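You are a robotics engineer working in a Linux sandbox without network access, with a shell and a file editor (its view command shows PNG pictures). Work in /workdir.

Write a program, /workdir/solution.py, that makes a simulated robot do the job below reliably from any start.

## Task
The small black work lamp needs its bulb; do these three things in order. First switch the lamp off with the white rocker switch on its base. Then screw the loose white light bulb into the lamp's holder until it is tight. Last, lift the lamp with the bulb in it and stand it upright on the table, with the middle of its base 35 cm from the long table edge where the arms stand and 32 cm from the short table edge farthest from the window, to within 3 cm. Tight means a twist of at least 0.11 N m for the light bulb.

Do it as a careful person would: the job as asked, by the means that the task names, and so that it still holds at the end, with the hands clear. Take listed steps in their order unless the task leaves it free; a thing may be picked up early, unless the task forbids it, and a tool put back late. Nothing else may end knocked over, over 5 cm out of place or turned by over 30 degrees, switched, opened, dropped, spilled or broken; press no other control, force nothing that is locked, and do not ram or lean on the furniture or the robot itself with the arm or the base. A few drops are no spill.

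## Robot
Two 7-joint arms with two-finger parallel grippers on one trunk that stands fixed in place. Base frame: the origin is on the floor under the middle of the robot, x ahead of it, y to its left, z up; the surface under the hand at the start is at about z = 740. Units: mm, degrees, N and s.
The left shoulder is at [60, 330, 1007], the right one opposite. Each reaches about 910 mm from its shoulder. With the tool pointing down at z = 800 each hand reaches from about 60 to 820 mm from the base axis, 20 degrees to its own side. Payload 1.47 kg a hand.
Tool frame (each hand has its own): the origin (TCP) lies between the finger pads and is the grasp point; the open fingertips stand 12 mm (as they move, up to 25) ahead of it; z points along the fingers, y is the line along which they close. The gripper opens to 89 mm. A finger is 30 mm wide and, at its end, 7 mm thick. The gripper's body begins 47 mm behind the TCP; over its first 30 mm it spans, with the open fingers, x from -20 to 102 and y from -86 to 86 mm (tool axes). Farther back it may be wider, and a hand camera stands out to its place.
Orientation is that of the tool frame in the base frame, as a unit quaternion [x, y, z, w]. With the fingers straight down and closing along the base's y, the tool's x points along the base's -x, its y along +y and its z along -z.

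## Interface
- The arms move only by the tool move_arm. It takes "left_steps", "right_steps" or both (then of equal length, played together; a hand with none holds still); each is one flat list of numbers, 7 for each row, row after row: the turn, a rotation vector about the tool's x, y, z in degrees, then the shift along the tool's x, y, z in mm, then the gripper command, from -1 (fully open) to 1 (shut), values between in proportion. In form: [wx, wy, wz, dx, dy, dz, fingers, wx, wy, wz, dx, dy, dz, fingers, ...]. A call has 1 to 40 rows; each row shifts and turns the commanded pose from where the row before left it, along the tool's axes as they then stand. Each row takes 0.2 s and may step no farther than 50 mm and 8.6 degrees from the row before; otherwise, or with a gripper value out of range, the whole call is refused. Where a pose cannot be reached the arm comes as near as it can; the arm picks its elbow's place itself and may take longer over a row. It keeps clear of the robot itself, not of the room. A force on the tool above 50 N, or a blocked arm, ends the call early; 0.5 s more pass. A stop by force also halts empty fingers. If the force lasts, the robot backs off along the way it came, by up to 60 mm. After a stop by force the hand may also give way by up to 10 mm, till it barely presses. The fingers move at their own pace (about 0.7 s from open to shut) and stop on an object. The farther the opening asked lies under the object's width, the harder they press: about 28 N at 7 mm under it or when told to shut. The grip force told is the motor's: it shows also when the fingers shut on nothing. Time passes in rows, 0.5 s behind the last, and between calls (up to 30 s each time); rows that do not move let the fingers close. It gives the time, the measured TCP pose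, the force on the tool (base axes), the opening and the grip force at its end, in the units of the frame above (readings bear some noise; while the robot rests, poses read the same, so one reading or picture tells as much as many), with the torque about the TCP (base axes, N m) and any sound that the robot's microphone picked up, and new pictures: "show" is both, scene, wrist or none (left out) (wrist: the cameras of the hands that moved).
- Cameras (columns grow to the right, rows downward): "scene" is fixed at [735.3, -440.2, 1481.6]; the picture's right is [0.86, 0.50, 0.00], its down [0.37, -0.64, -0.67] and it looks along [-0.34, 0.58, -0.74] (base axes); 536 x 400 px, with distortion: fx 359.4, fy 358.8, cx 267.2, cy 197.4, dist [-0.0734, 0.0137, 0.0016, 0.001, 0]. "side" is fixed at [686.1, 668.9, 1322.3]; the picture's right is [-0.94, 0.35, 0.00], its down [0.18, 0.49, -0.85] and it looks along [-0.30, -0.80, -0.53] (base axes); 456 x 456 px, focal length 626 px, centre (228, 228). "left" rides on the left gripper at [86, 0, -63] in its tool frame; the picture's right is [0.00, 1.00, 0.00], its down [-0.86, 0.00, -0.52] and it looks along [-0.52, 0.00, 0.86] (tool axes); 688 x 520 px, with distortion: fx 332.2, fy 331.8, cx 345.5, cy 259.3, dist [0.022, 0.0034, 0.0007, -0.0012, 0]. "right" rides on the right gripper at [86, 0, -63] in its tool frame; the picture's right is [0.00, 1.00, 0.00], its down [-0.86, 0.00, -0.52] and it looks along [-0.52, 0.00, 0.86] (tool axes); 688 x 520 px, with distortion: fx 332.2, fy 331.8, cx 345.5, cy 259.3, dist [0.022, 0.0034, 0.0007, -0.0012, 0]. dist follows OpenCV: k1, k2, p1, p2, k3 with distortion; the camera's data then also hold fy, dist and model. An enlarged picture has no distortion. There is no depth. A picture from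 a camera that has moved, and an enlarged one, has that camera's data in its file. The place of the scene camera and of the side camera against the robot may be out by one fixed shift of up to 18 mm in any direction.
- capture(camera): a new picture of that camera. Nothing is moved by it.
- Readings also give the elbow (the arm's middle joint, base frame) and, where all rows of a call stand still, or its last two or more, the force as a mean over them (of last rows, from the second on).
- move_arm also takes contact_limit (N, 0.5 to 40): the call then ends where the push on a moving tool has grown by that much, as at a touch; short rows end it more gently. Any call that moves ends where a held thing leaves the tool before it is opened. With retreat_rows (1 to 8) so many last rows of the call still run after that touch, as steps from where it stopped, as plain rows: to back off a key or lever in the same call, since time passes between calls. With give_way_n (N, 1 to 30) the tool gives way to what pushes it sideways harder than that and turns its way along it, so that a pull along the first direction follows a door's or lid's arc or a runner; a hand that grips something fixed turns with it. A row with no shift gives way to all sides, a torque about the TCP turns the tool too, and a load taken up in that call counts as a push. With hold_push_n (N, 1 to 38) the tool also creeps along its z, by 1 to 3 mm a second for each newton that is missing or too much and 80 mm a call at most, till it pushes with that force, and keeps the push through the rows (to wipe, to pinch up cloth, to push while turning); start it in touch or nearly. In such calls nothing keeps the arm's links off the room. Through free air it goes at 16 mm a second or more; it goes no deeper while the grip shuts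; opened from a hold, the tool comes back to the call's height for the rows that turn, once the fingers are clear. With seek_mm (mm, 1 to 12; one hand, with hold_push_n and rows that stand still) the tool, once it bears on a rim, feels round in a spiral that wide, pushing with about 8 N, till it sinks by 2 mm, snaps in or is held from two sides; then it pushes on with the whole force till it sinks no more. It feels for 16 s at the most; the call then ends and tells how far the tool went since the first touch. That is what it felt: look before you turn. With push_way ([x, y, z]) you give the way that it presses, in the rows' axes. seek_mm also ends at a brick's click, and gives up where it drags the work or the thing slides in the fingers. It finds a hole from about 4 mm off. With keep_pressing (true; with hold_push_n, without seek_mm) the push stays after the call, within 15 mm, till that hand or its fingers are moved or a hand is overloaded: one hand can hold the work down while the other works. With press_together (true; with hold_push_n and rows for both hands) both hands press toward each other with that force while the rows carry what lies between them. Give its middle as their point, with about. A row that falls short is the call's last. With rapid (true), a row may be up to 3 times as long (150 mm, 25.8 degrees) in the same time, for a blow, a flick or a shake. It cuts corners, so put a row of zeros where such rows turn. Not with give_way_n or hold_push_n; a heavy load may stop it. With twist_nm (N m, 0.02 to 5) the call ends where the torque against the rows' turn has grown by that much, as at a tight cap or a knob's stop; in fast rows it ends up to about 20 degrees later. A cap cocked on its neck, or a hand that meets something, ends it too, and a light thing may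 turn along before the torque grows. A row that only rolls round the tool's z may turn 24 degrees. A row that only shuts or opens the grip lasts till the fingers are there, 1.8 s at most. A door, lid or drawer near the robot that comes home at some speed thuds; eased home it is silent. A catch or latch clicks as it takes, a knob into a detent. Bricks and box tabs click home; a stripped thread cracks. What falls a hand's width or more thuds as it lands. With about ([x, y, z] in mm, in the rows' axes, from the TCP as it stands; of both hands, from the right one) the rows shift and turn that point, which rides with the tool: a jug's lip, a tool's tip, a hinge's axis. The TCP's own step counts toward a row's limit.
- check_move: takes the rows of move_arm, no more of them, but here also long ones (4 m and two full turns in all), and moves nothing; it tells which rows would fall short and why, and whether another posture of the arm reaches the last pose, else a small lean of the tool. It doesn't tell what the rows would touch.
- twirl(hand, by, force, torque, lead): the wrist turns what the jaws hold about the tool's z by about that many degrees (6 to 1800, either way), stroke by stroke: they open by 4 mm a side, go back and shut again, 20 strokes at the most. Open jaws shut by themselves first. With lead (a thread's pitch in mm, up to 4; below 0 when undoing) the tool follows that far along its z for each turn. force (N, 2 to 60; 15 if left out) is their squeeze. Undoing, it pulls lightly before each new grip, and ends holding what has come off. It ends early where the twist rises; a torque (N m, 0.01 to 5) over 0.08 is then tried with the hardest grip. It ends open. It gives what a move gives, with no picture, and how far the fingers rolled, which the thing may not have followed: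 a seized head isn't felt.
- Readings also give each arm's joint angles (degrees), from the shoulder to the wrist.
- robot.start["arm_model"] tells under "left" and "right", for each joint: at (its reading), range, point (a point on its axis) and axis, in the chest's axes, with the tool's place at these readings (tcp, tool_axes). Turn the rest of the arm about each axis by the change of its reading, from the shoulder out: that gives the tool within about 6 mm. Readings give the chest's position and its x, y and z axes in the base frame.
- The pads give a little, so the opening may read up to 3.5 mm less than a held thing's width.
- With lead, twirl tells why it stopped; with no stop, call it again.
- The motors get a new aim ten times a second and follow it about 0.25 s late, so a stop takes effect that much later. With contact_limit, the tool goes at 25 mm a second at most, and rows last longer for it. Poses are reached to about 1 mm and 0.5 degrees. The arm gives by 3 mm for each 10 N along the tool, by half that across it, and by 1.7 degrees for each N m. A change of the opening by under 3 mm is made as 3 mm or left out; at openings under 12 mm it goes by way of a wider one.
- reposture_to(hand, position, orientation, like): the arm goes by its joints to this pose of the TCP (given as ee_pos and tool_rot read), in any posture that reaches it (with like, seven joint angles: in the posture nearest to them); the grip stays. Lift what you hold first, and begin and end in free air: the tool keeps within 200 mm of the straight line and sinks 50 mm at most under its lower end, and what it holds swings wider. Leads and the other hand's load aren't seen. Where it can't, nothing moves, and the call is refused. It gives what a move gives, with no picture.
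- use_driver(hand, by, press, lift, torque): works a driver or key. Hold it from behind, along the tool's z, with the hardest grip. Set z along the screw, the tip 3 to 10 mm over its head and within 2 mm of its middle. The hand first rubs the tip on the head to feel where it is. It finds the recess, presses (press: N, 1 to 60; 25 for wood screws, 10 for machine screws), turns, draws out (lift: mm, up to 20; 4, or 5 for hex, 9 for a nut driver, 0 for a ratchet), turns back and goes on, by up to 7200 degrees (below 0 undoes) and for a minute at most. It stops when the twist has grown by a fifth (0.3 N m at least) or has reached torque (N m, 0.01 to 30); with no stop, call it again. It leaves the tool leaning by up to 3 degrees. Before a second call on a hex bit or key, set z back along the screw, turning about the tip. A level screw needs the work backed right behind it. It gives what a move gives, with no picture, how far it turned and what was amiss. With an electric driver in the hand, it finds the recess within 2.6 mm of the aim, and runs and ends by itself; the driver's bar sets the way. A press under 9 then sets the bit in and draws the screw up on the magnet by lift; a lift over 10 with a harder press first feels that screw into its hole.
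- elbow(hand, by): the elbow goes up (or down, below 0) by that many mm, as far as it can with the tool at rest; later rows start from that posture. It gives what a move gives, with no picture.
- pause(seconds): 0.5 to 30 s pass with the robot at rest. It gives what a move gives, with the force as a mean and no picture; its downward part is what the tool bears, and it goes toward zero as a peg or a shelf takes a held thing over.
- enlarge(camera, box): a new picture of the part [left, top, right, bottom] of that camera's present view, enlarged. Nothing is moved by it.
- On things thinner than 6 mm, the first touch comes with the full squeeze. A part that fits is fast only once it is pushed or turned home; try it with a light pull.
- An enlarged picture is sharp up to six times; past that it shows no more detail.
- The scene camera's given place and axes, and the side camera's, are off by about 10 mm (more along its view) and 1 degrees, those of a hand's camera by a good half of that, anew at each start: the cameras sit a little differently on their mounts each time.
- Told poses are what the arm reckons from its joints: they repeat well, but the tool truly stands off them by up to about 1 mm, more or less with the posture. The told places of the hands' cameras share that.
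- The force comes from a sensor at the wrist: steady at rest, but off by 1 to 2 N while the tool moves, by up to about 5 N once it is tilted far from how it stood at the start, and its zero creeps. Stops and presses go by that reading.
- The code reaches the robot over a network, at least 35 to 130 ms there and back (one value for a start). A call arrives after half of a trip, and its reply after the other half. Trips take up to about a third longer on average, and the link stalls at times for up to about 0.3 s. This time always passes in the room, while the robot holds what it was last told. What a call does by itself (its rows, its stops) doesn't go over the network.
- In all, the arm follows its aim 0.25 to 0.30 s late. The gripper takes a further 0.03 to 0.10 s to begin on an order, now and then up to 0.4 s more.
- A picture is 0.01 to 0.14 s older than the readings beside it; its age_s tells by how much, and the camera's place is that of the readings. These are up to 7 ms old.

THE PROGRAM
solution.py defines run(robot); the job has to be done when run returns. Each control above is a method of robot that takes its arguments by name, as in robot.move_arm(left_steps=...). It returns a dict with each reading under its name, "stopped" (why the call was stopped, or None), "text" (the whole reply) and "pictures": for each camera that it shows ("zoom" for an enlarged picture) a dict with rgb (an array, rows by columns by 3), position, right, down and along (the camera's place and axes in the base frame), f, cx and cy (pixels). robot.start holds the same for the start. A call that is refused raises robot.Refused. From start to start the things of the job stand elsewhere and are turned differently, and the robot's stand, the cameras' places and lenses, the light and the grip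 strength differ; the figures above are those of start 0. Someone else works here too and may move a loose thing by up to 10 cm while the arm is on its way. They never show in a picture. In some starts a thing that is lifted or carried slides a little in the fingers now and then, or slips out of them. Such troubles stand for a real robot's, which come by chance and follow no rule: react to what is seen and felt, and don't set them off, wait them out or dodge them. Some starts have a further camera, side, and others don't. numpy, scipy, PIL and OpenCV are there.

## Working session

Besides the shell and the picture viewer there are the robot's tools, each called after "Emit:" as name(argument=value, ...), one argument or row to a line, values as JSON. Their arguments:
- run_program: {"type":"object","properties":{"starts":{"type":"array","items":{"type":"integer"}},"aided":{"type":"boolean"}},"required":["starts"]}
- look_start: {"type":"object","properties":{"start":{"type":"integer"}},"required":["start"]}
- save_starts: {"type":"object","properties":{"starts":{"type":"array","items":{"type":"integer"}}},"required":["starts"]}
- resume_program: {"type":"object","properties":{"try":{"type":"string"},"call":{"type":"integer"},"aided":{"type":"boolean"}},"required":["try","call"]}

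Start 0 reads:
clock: 0.0
left_ee_pos: [379.1, 266.1, 1126.7]
left_tool_rot: [0.0, 1.0, 0.0, 0.001]
left_force: [0.0, 0.0, 0.0]
left_ft_torque: [0.0, 0.0, 0.0]
left_width: 88.7
left_gripper_force: 0.0
left_joint angles: [46.0, -31.9, -23.6, 116.8, -12.3, 92.7, -155.0]
left_elbow: [-3.9, 427.2, 1281.1]
right_ee_pos: [374.2, -117.3, 1067.6]
right_tool_rot: [0.001, 1.0, -0.001, 0.0]
right_force: [0.0, 0.0, 0.0]
right_ft_torque: [0.0, 0.0, 0.0]
right_width: 88.7
right_gripper_force: 0.1
right_joint angles: [55.0, -20.3, -17.3, 119.7, -6.1, 79.9, -140.1]
right_elbow: [41.3, -384.0, 1299.1]
chest position: [0.2, -0.1, 1007.1]
chest axes: [[1.0, -0.0002, 0.0], [0.0002, 1.0, 0.0], [0.0, 0.0, 1.0]]
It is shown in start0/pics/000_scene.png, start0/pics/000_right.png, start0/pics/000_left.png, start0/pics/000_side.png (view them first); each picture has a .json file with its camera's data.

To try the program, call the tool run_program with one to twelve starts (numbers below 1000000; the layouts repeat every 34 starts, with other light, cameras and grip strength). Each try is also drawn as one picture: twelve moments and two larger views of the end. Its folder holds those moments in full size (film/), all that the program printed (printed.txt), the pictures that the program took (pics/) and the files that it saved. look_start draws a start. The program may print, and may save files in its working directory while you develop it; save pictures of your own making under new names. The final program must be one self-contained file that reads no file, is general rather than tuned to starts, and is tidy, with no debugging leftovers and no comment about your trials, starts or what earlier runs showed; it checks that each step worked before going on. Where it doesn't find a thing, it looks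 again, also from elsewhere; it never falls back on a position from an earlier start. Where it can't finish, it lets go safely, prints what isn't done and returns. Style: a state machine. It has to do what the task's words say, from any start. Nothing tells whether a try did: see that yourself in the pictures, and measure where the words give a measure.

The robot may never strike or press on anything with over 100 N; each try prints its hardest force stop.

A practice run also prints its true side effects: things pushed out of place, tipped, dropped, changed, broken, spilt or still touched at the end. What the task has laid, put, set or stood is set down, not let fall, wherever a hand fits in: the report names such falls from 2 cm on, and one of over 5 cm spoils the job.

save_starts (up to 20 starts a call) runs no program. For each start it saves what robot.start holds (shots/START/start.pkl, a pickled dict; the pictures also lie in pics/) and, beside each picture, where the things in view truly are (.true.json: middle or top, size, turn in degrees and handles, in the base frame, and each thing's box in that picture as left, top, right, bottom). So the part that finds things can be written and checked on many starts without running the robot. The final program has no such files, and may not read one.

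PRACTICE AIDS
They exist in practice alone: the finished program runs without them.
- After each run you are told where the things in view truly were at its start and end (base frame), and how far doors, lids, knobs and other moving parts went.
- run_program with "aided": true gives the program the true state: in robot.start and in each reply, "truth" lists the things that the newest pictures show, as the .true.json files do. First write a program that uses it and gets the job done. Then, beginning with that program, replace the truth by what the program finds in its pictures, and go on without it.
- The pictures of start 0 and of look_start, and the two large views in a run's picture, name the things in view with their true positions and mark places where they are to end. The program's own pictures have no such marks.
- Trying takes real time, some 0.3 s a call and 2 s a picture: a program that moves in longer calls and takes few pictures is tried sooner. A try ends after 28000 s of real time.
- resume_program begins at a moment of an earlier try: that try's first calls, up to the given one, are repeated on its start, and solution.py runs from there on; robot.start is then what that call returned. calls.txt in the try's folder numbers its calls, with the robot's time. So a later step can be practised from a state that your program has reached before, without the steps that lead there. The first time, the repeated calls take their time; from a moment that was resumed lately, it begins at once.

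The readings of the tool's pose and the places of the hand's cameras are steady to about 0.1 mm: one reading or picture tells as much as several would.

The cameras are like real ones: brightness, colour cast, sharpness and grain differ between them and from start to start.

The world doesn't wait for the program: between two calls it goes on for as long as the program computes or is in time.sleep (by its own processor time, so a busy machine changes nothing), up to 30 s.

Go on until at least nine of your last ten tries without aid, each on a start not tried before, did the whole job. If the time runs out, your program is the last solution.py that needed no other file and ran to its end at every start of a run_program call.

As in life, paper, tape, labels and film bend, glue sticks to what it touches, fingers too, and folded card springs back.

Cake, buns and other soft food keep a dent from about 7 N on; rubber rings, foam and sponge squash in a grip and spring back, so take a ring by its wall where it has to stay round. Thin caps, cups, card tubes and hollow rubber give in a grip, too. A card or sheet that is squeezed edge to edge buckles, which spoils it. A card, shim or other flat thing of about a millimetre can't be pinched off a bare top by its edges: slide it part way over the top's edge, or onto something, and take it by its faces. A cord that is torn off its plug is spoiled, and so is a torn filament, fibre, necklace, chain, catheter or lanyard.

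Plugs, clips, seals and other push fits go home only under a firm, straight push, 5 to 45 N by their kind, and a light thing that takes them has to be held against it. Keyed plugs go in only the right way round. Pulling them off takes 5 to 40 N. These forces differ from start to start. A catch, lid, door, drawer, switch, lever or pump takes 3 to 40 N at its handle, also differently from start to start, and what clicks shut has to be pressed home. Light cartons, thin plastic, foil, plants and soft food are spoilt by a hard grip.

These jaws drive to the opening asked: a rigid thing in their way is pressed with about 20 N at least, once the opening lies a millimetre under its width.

```bash
cd /workdir; ls -laR . | head -50; nproc; free -g; python3 -c "import sys; print(sys.version)"; pip list 2>/dev/null
```

```text
.:
total 16
drwxr-xr-x  4 agent agent 4096 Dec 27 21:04 .
drwxr-xr-x 22 root  root  4096 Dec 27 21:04 ..
drwxr-xr-x  2 agent agent 4096 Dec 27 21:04 pics
drwxr-xr-x  3 agent agent 4096 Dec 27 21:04 start0

./pics:
total 8
drwxr-xr-x 2 agent agent 4096 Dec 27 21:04 .
drwxr-xr-x 4 agent agent 4096 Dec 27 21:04 ..

./start0:
total 12
drwxr-xr-x 3 agent agent 4096 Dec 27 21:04 .
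drwxr-xr-x 4 agent agent 4096 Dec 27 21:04 ..
drwxr-xr-x 2 agent agent 4096 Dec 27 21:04 pics

./start0/pics:
total 1528
drwxr-xr-x 2 agent agent   4096 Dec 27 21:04 .
drwxr-xr-x 3 agent agent   4096 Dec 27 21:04 ..
-rw-r--r-- 1 agent agent    270 Jan  1  1970 000_left.json
-rw-r--r-- 1 agent agent 504892 Jan  1  1970 000_left.png
-rw-r--r-- 1 agent agent    273 Jan  1  1970 000_right.json
-rw-r--r-- 1 agent agent 399278 Jan  1  1970 000_right.png
-rw-r--r-- 1 agent agent    273 Jan  1  1970 000_scene.json
-rw-r--r-- 1 agent agent 335256 Jan  1  1970 000_scene.png
-rw-r--r-- 1 agent agent    195 Jan  1  1970 000_side.json
-rw-r--r-- 1 agent agent 293524 Jan  1  1970 000_side.png
2
               total        used        free      shared  buff/cache   available
Mem:               3           0           3           0           0           3
Swap:              0           0           0
3.13.15 (main, Aug  5 2026, 12:25:43) [GCC 15.3.0]
```

View /workdir/start0/pics/000_scene.png

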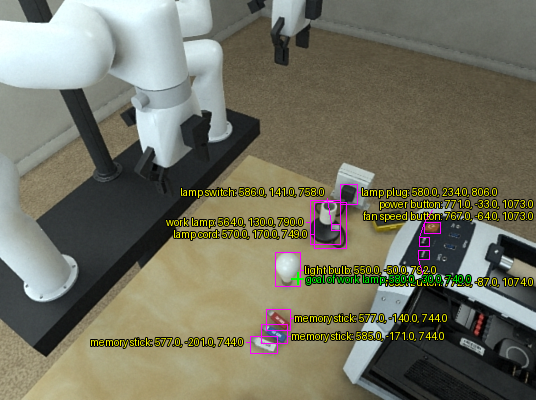

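View /workdir/start0/pics/000_right.png

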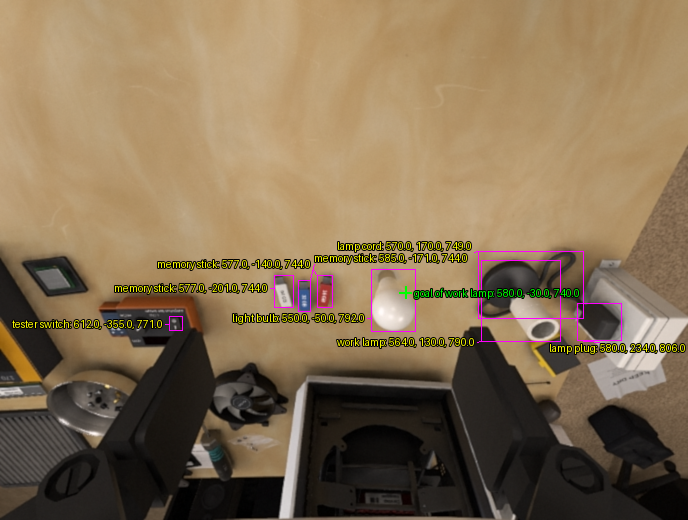

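View /workdir/start0/pics/000_left.png

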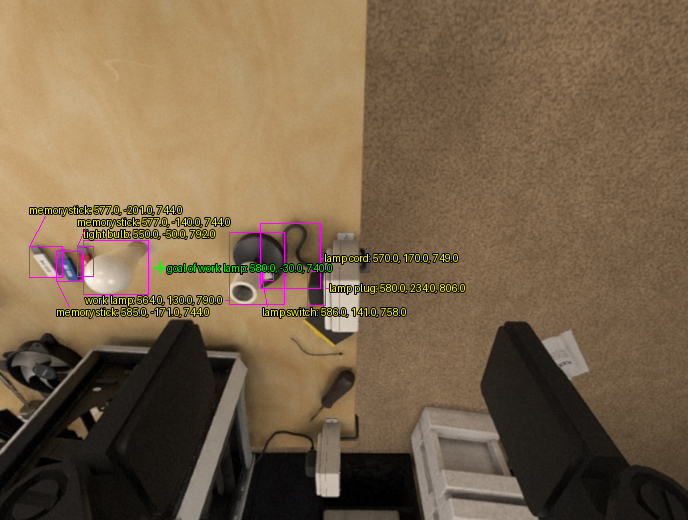

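View /workdir/start0/pics/000_side.png

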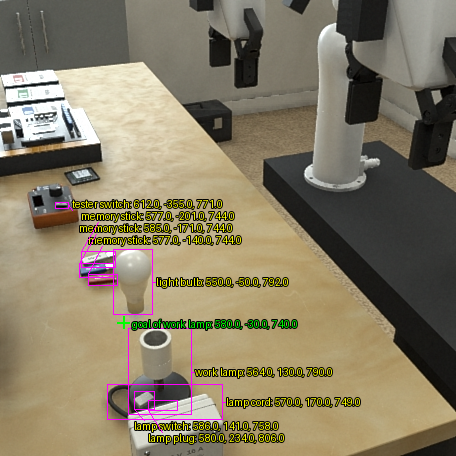

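Emit:
save_starts(
  starts=[0,1,2,3,4,5,6,7,8,9,10,11,12,13,14,15,16,17,18,19],
)

```text
shots/0: start.pkl, pics/000_scene.true.json, pics/000_right.true.json, pics/000_left.true.json, pics/000_side.true.json
shots/1: start.pkl, pics/000_scene.true.json, pics/000_right.true.json, pics/000_left.true.json, pics/000_side.true.json
shots/2: start.pkl, pics/000_scene.true.json, pics/000_right.true.json, pics/000_left.true.json, pics/000_side.true.json
shots/3: start.pkl, pics/000_scene.true.json, pics/000_right.true.json, pics/000_left.true.json, pics/000_side.true.json
shots/4: start.pkl, pics/000_scene.true.json, pics/000_right.true.json, pics/000_left.true.json, pics/000_side.true.json
shots/5: start.pkl, pics/000_scene.true.json, pics/000_right.true.json, pics/000_left.true.json, pics/000_side.true.json
shots/6: start.pkl, pics/000_scene.true.json, pics/000_right.true.json, pics/000_left.true.json, pics/000_side.true.json
shots/7: start.pkl, pics/000_scene.true.json, pics/000_right.true.json, pics/000_left.true.json, pics/000_side.true.json
shots/8: start.pkl, pics/000_scene.true.json, pics/000_right.true.json, pics/000_left.true.json, pics/000_side.true.json
shots/9: start.pkl, pics/000_scene.true.json, pics/000_right.true.json, pics/000_left.true.json, pics/000_side.true.json
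shots/10: start.pkl, pics/000_scene.true.json, pics/000_right.true.json, pics/000_left.true.json, pics/000_side.true.json
shots/11: start.pkl, pics/000_scene.true.json, pics/000_right.true.json, pics/000_left.true.json, pics/000_side.true.json
shots/12: start.pkl, pics/000_scene.true.json, pics/000_right.true.json, pics/000_left.true.json, pics/000_side.true.json
shots/13: start.pkl, pics/000_scene.true.json, pics/000_right.true.json, pics/000_left.true.json, pics/000_side.true.json
shots/14: start.pkl, pics/000_scene.true.json, pics/000_right.true.json, pics/000_left.true.json, pics/000_side.true.json
shots/15: start.pkl, pics/000_scene.true.json, pics/000_right.true.json, pics/000_left.true.json, pics/000_side.true.json
shots/16: start.pkl, pics/000_scene.true.json, pics/000_right.true.json, pics/000_left.true.json, pics/000_side.true.json
shots/17: start.pkl, pics/000_scene.true.json, pics/000_right.true.json, pics/000_left.true.json, pics/000_side.true.json
shots/18: start.pkl, pics/000_scene.true.json, pics/000_right.true.json, pics/000_left.true.json, pics/000_side.true.json
shots/19: start.pkl, pics/000_scene.true.json, pics/000_right.true.json, pics/000_left.true.json, pics/000_side.true.json
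```

```bash
cd /workdir; cat start0/pics/*.json; python3 -c "
import numpy, scipy, PIL, cv2
print(numpy.__version__, scipy.__version__, PIL.__version__, cv2.__version__)"; python3 -c "import matplotlib" ; python3 -c "import sklearn"; python3 -c "import torch"; which gcc g++
```

```text
{"position": [292.7, 265.8, 1190.7], "right": [-0.0006, 1.0, 0.0004], "down": [0.8555, 0.0002, 0.5179], "along": [0.5179, 0.0006, -0.8555], "f": 332.2, "cx": 345.5, "cy": 259.3, "fy": 331.8, "dist": [0.022, 0.0034, 0.0007, -0.0012, 0], "model": "radial", "age_s": 0.041}{"position": [288.7, -117.9, 1130.8], "right": [0.0009, 1.0, -0.0012], "down": [0.8565, -0.0002, 0.5161], "along": [0.5161, -0.0015, -0.8565], "f": 332.2, "cx": 345.5, "cy": 259.3, "fy": 331.8, "dist": [0.022, 0.0034, 0.0007, -0.0012, 0], "model": "radial", "age_s": 0.031}{"position": [735.3, -440.2, 1481.6], "right": [0.8648, 0.5021, 0.0], "down": [0.3707, -0.6385, -0.6745], "along": [-0.3386, 0.5833, -0.7383], "f": 359.4, "cx": 267.2, "cy": 197.4, "fy": 358.8, "dist": [-0.0734, 0.0137, 0.0016, 0.001, 0], "model": "radial", "age_s": 0.103}{"position": [686.1, 668.9, 1322.3], "right": [-0.9367, 0.3501, 0.0], "down": [0.184, 0.4924, -0.8507], "along": [-0.2978, -0.7969, -0.5257], "f": 626.4, "cx": 228.0, "cy": 228.0, "age_s": 0.094}2.3.5 1.16.1 12.3.0 4.12.0Traceback (most recent call last):
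  File "<string>", line 1, in <module>
    import matplotlib
ModuleNotFoundError: No module named 'matplotlib'
Traceback (most recent call last):
  File "<string>", line 1, in <module>
    import sklearn
ModuleNotFoundError: No module named 'sklearn'
Traceback (most recent call last):
  File "<string>", line 1, in <module>
    import torch
ModuleNotFoundError: No module named 'torch'
which: no gcc in (/usr/local/sbin:/usr/local/bin:/usr/sbin:/usr/bin:/sbin:/bin)
which: no g++ in (/usr/local/sbin:/usr/local/bin:/usr/sbin:/usr/bin:/sbin:/bin)
```

Emit:
save_starts(
  starts=[20,21,22,23,24,25,26,27,28,29,30,31,32,33,34,35,36,37,38,39],
)

```text
shots/20: start.pkl, pics/000_scene.true.json, pics/000_right.true.json, pics/000_left.true.json, pics/000_side.true.json
shots/21: start.pkl, pics/000_scene.true.json, pics/000_right.true.json, pics/000_left.true.json, pics/000_side.true.json
shots/22: start.pkl, pics/000_scene.true.json, pics/000_right.true.json, pics/000_left.true.json, pics/000_side.true.json
shots/23: start.pkl, pics/000_scene.true.json, pics/000_right.true.json, pics/000_left.true.json, pics/000_side.true.json
shots/24: start.pkl, pics/000_scene.true.json, pics/000_right.true.json, pics/000_left.true.json, pics/000_side.true.json
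shots/25: start.pkl, pics/000_scene.true.json, pics/000_right.true.json, pics/000_left.true.json, pics/000_side.true.json
shots/26: start.pkl, pics/000_scene.true.json, pics/000_right.true.json, pics/000_left.true.json, pics/000_side.true.json
shots/27: start.pkl, pics/000_scene.true.json, pics/000_right.true.json, pics/000_left.true.json, pics/000_side.true.json
shots/28: start.pkl, pics/000_scene.true.json, pics/000_right.true.json, pics/000_left.true.json, pics/000_side.true.json
shots/29: start.pkl, pics/000_scene.true.json, pics/000_right.true.json, pics/000_left.true.json, pics/000_side.true.json
shots/30: start.pkl, pics/000_scene.true.json, pics/000_right.true.json, pics/000_left.true.json, pics/000_side.true.json
shots/31: start.pkl, pics/000_scene.true.json, pics/000_right.true.json, pics/000_left.true.json, pics/000_side.true.json
shots/32: start.pkl, pics/000_scene.true.json, pics/000_right.true.json, pics/000_left.true.json, pics/000_side.true.json
shots/33: start.pkl, pics/000_scene.true.json, pics/000_right.true.json, pics/000_left.true.json, pics/000_side.true.json
shots/34: start.pkl, pics/000_scene.true.json, pics/000_right.true.json, pics/000_left.true.json, pics/000_side.true.json
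shots/35: start.pkl, pics/000_scene.true.json, pics/000_right.true.json, pics/000_left.true.json, pics/000_side.true.json
shots/36: start.pkl, pics/000_scene.true.json, pics/000_right.true.json, pics/000_left.true.json, pics/000_side.true.json
shots/37: start.pkl, pics/000_scene.true.json, pics/000_right.true.json, pics/000_left.true.json, pics/000_side.true.json
shots/38: start.pkl, pics/000_scene.true.json, pics/000_right.true.json, pics/000_left.true.json, pics/000_side.true.json
shots/39: start.pkl, pics/000_scene.true.json, pics/000_right.true.json, pics/000_left.true.json, pics/000_side.true.json
```

```bash
cd /workdir; ls shots/0 shots/0/pics; cat shots/0/pics/000_scene.true.json; echo; cat shots/0/pics/000_right.true.json; python3 -c "
import pickle
d=pickle.load(open('shots/0/start.pkl','rb'))
for k,v in d.items():
    if k=='pictures':
        for c,p in v.items(): print(c,{a:(b if a!='rgb' else b.shape) for a,b in p.items()})
    else: print(k,':',v)
"
```

```text
shots/0:
pics
start.pkl

shots/0/pics:
000_left.json
000_left.png
000_left.true.json
000_right.json
000_right.png
000_right.true.json
000_scene.json
000_scene.png
000_scene.true.json
000_side.json
000_side.png
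000_side.true.json
{"time_s": 0.0, "things": [{"name": "lamp switch", "centre": [586.0, 141.0, 758.0], "handles": [[586.0, 141.0, 761.0]], "moves": "turns", "axis": [0.37, -0.93, 0.0], "pivot": [586.0, 141.0, 757.0], "now": 10.0, "shut_open": [-10.0, 10.0], "box": [331, 224, 340, 230]}, {"name": "work lamp", "centre": [564.0, 130.0, 790.0], "size": [78.0, 78.0, 101.0], "yaw": 112.0, "tilt": 0, "foot_top_z": [740.0, 841.0], "box": [310, 200, 340, 244]}, {"name": "table corner", "top": [580.0, -70.0, 740.0], "size": [240.0, 160.0], "yaw": -90.0}, {"name": "light bulb", "centre": [550.0, -50.0, 792.0], "size": [54.0, 54.0, 104.0], "yaw": -90.0, "tilt": 0, "foot_top_z": [740.0, 844.0], "box": [275, 252, 300, 286]}, {"name": "lamp plug", "centre": [580.0, 234.0, 806.0], "size": [36.0, 40.0, 43.0], "yaw": 0.0, "tilt": 90, "foot_top_z": [786.0, 826.0], "box": [340, 184, 357, 204]}, {"name": "memory stick", "centre": [577.0, -140.0, 744.0], "size": [8.0, 17.0, 54.0], "yaw": -10.0, "tilt": 90, "foot_top_z": [740.0, 748.0], "box": [266, 309, 290, 330]}, {"name": "memory stick", "centre": [585.0, -171.0, 744.0], "size": [8.0, 17.0, 54.0], "yaw": -1.0, "tilt": 90, "foot_top_z": [740.0, 748.0], "box": [261, 324, 287, 343]}, {"name": "memory stick", "centre": [577.0, -201.0, 744.0], "size": [8.0, 17.0, 54.0], "yaw": 8.0, "tilt": 90, "foot_top_z": [740.0, 748.0], "box": [250, 336, 277, 353]}, {"name": "fan speed button", "centre": [767.0, -64.0, 1073.0], "handles": [[766.0, -64.0, 1075.0]], "moves": "slides", "axis": [0.51, 0.02, -0.86], "now": -0.0, "shut_open": [0.0, 2.0], "box": [419, 237, 429, 246]}, {"name": "reset button", "centre": [772.0, -87.0, 1074.0], "handles": [[771.0, -87.0, 1076.0]], "moves": "slides", "axis": [0.47, 0.13, -0.87], "now": -0.0, "shut_open": [0.0, 2.0], "box":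 [418, 250, 429, 259]}, {"name": "power button", "centre": [771.0, -33.0, 1073.0], "handles": [[770.0, -33.0, 1075.0]], "moves": "slides", "axis": [0.49, -0.13, -0.86], "now": -0.0, "shut_open": [0.0, 2.0], "box": [424, 222, 440, 233]}, {"name": "lamp cord", "centre": [570.0, 170.0, 749.0], "corners": [[623.0, 107.0, 746.0], [580.0, 223.0, 776.0], [508.0, 193.0, 751.0], [606.0, 97.0, 746.0]], "top_z": 776.0, "box": [314, 202, 346, 248]}, {"name": "tester switch", "centre": [612.0, -355.0, 771.0], "handles": [[611.0, -355.0, 774.0]], "moves": "turns", "axis": [0.0, 1.0, 0.0], "pivot": [612.0, -355.0, 770.0], "now": -10.0, "shut_open": [-10.0, 10.0]}]}
{"time_s": 0.0, "things": [{"name": "lamp switch", "centre": [586.0, 141.0, 758.0], "handles": [[586.0, 141.0, 761.0]], "moves": "turns", "axis": [0.37, -0.93, 0.0], "pivot": [586.0, 141.0, 757.0], "now": 10.0, "shut_open": [-10.0, 10.0]}, {"name": "work lamp", "centre": [564.0, 130.0, 790.0], "size": [78.0, 78.0, 101.0], "yaw": 112.0, "tilt": 0, "foot_top_z": [740.0, 841.0], "box": [481, 260, 560, 341]}, {"name": "table corner", "top": [580.0, -70.0, 740.0], "size": [240.0, 160.0], "yaw": -90.0}, {"name": "light bulb", "centre": [550.0, -50.0, 792.0], "size": [54.0, 54.0, 104.0], "yaw": -90.0, "tilt": 0, "foot_top_z": [740.0, 844.0], "box": [371, 269, 415, 331]}, {"name": "lamp plug", "centre": [580.0, 234.0, 806.0], "size": [36.0, 40.0, 43.0], "yaw": 0.0, "tilt": 90, "foot_top_z": [786.0, 826.0], "box": [577, 303, 621, 340]}, {"name": "memory stick", "centre": [577.0, -140.0, 744.0], "size": [8.0, 17.0, 54.0], "yaw": -10.0, "tilt": 90, "foot_top_z": [740.0, 748.0], "box": [317, 275, 332, 307]}, {"name": "memory stick", "centre": [585.0, -171.0, 744.0], "size": [8.0, 17.0, 54.0], "yaw": -1.0, "tilt": 90, "foot_top_z": [740.0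, 748.0], "box": [298, 280, 310, 311]}, {"name": "memory stick", "centre": [577.0, -201.0, 744.0], "size": [8.0, 17.0, 54.0], "yaw": 8.0, "tilt": 90, "foot_top_z": [740.0, 748.0], "box": [274, 275, 293, 307]}, {"name": "fan speed button", "centre": [767.0, -64.0, 1073.0], "handles": [[766.0, -64.0, 1075.0]], "moves": "slides", "axis": [0.51, 0.02, -0.86], "now": -0.0, "shut_open": [0.0, 2.0]}, {"name": "reset button", "centre": [772.0, -87.0, 1074.0], "handles": [[771.0, -87.0, 1076.0]], "moves": "slides", "axis": [0.47, 0.13, -0.87], "now": -0.0, "shut_open": [0.0, 2.0]}, {"name": "power button", "centre": [771.0, -33.0, 1073.0], "handles": [[770.0, -33.0, 1075.0]], "moves": "slides", "axis": [0.49, -0.13, -0.86], "now": -0.0, "shut_open": [0.0, 2.0]}, {"name": "lamp cord", "centre": [570.0, 170.0, 749.0], "corners": [[623.0, 107.0, 746.0], [580.0, 223.0, 776.0], [508.0, 193.0, 751.0], [606.0, 97.0, 746.0]], "top_z": 776.0, "box": [478, 251, 583, 318]}, {"name": "tester switch", "centre": [612.0, -355.0, 771.0], "handles": [[611.0, -355.0, 774.0]], "moves": "turns", "axis": [0.0, 1.0, 0.0], "pivot": [612.0, -355.0, 770.0], "now": -10.0, "shut_open": [-10.0, 10.0], "box": [169, 316, 182, 330]}]}stopped : None
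text : clock: 0.0
left_ee_pos: [379.1, 266.1, 1126.7]
left_tool_rot: [0.0, 1.0, 0.0, 0.001]
left_force: [0.0, 0.0, 0.0]
left_ft_torque: [0.0, 0.0, 0.0]
left_width: 88.7
left_gripper_force: 0.0
left_joint angles: [46.0, -31.9, -23.6, 116.8, -12.3, 92.7, -155.0]
left_elbow: [-3.9, 427.2, 1281.1]
right_ee_pos: [374.2, -117.3, 1067.6]
right_tool_rot: [0.001, 1.0, -0.001, 0.0]
right_force: [0.0, 0.0, 0.0]
right_ft_torque: [0.0, 0.0, 0.0]
right_width: 88.7
right_gripper_force: 0.1
right_joint angles: [55.0, -20.3, -17.3, 119.7, -6.1, 79.9, -140.1]
right_elbow: [41.3, -384.0, 1299.1]
chest position: [0.2, -0.1, 1007.1]
chest axes: [[1.0, -0.0002, 0.0], [0.0002, 1.0, 0.0], [0.0, 0.0, 1.0]]
clock : 0.0
left_ee_pos : [379.1, 266.1, 1126.7]
left_tool_rot : [0.0, 1.0, 0.0, 0.001]
left_force : [0.0, 0.0, 0.0]
left_ft_torque : [0.0, 0.0, 0.0]
left_width : 88.7
left_gripper_force : 0.0
left_joint angles : [46.0, -31.9, -23.6, 116.8, -12.3, 92.7, -155.0]
left_elbow : [-3.9, 427.2, 1281.1]
right_ee_pos : [374.2, -117.3, 1067.6]
right_tool_rot : [0.001, 1.0, -0.001, 0.0]
right_force : [0.0, 0.0, 0.0]
right_ft_torque : [0.0, 0.0, 0.0]
right_width : 88.7
right_gripper_force : 0.1
right_joint angles : [55.0, -20.3, -17.3, 119.7, -6.1, 79.9, -140.1]
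right_elbow : [41.3, -384.0, 1299.1]
chest position : [0.2, -0.1, 1007.1]
chest axes : [[1.0, -0.0002, 0.0], [0.0002, 1.0, 0.0], [0.0, 0.0, 1.0]]
scene {'position': array([ 735.3, -440.2, 1481.6]), 'right': array([0.8648, 0.5021, 0.    ]), 'down': array([ 0.3707, -0.6385, -0.6745]), 'along': array([-0.3386,  0.5833, -0.7383]), 'f': 359.4, 'cx': 267.2, 'cy': 197.4, 'fy': 358.8, 'dist': array([-0.0734,  0.0137,  0.0016,  0.001 ,  0.    ]), 'model': 'radial', 'age_s': 0.103, 'rgb': (400, 536, 3)}
right {'position': array([ 288.7, -117.9, 1130.8]), 'right': array([ 9.0e-04,  1.0e+00, -1.2e-03]), 'down': array([ 8.565e-01, -2.000e-04,  5.161e-01]), 'along': array([ 0.5161, -0.0015, -0.8565]), 'f': 332.2, 'cx': 345.5, 'cy': 259.3, 'fy': 331.8, 'dist': array([ 0.022 ,  0.0034,  0.0007, -0.0012,  0.    ]), 'model': 'radial', 'age_s': 0.031, 'rgb': (520, 688, 3)}
left {'position': array([ 292.7,  265.8, 1190.7]), 'right': array([-6.e-04,  1.e+00,  4.e-04]), 'down': array([8.555e-01, 2.000e-04, 5.179e-01]), 'along': array([ 5.179e-01,  6.000e-04, -8.555e-01]), 'f': 332.2, 'cx': 345.5, 'cy': 259.3, 'fy': 331.8, 'dist': array([ 0.022 ,  0.0034,  0.0007, -0.0012,  0.    ]), 'model': 'radial', 'age_s': 0.041, 'rgb': (520, 688, 3)}
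side {'position': array([ 686.1,  668.9, 1322.3]), 'right': array([-0.9367,  0.3501,  0.    ]), 'down': array([ 0.184 ,  0.4924, -0.8507]), 'along': array([-0.2978, -0.7969, -0.5257]), 'f': 626.4, 'cx': 228.0, 'cy': 228.0, 'age_s': 0.094, 'rgb': (456, 456, 3)}
arm_model : {'left': {'at': [46.03, -31.85, -23.65, 116.79, -12.29, 92.73, -154.97], 'range': [[-175.0, 175.0], [-116.0, 118.0], [-175.0, 175.0], [-3.0, 181.0], [-175.0, 175.0], [-95.0, 178.0], [-175.0, 175.0]], 'point': [[60.0, 330.0, 0.0], [60.0, 330.0, 0.0], [-47.4, 441.3, 248.9], [-3.8, 426.5, 274.3], [309.7, 298.3, 366.6], [309.7, 298.3, 366.6], [378.7, 266.1, 269.7]], 'axis': [[0.0, 0.0, -1.0], [0.7197, 0.6943, 0.0], [0.3664, -0.3798, -0.8494], [0.4227, 0.8812, -0.2117], [-0.9051, 0.4225, -0.0487], [0.4229, 0.9062, 0.0009], [-0.0013, -0.0004, 1.0]], 'slides': [False, False, False, False, False, False, False], 'tcp': [378.9, 266.2, 119.9], 'tool_axes': [[-1.0, -0.0003, -0.0013], [-0.0003, 1.0, 0.0004], [0.0013, 0.0004, -1.0]]}, 'right': {'at': [55.04, -20.31, -17.32, 119.7, -6.06, 79.89, -140.15], 'range': [[-175.0, 175.0], [-116.0, 118.0], [-175.0, 175.0], [-3.0, 181.0], [-175.0, 175.0], [-95.0, 178.0], [-175.0, 175.0]], 'point': [[60.0, -330.0, 0.0], [60.0, -330.0, 0.0], [1.7, -413.3, 274.8], [41.5, -383.8, 292.2], [316.1, -165.5, 307.5], [316.1, -165.5, 307.5], [374.5, -117.0, 210.4]], 'axis': [[0.0, 0.0, 1.0], [-0.8195, 0.5731, 0.0], [-0.1989, -0.2845, 0.9378], [-0.6223, 0.7759, 0.1033], [0.7562, 0.6301, -0.1767], [-0.6402, 0.7682, -0.0006], [-0.0005, -0.0012, -1.0]], 'slides': [False, False, False, False, False, False, False], 'tcp': [374.4, -117.2, 60.6], 'tool_axes': [[-1.0, 0.0008, 0.0005], [0.0008, 1.0, -0.0012], [-0.0005, -0.0012, -1.0]]}}
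```

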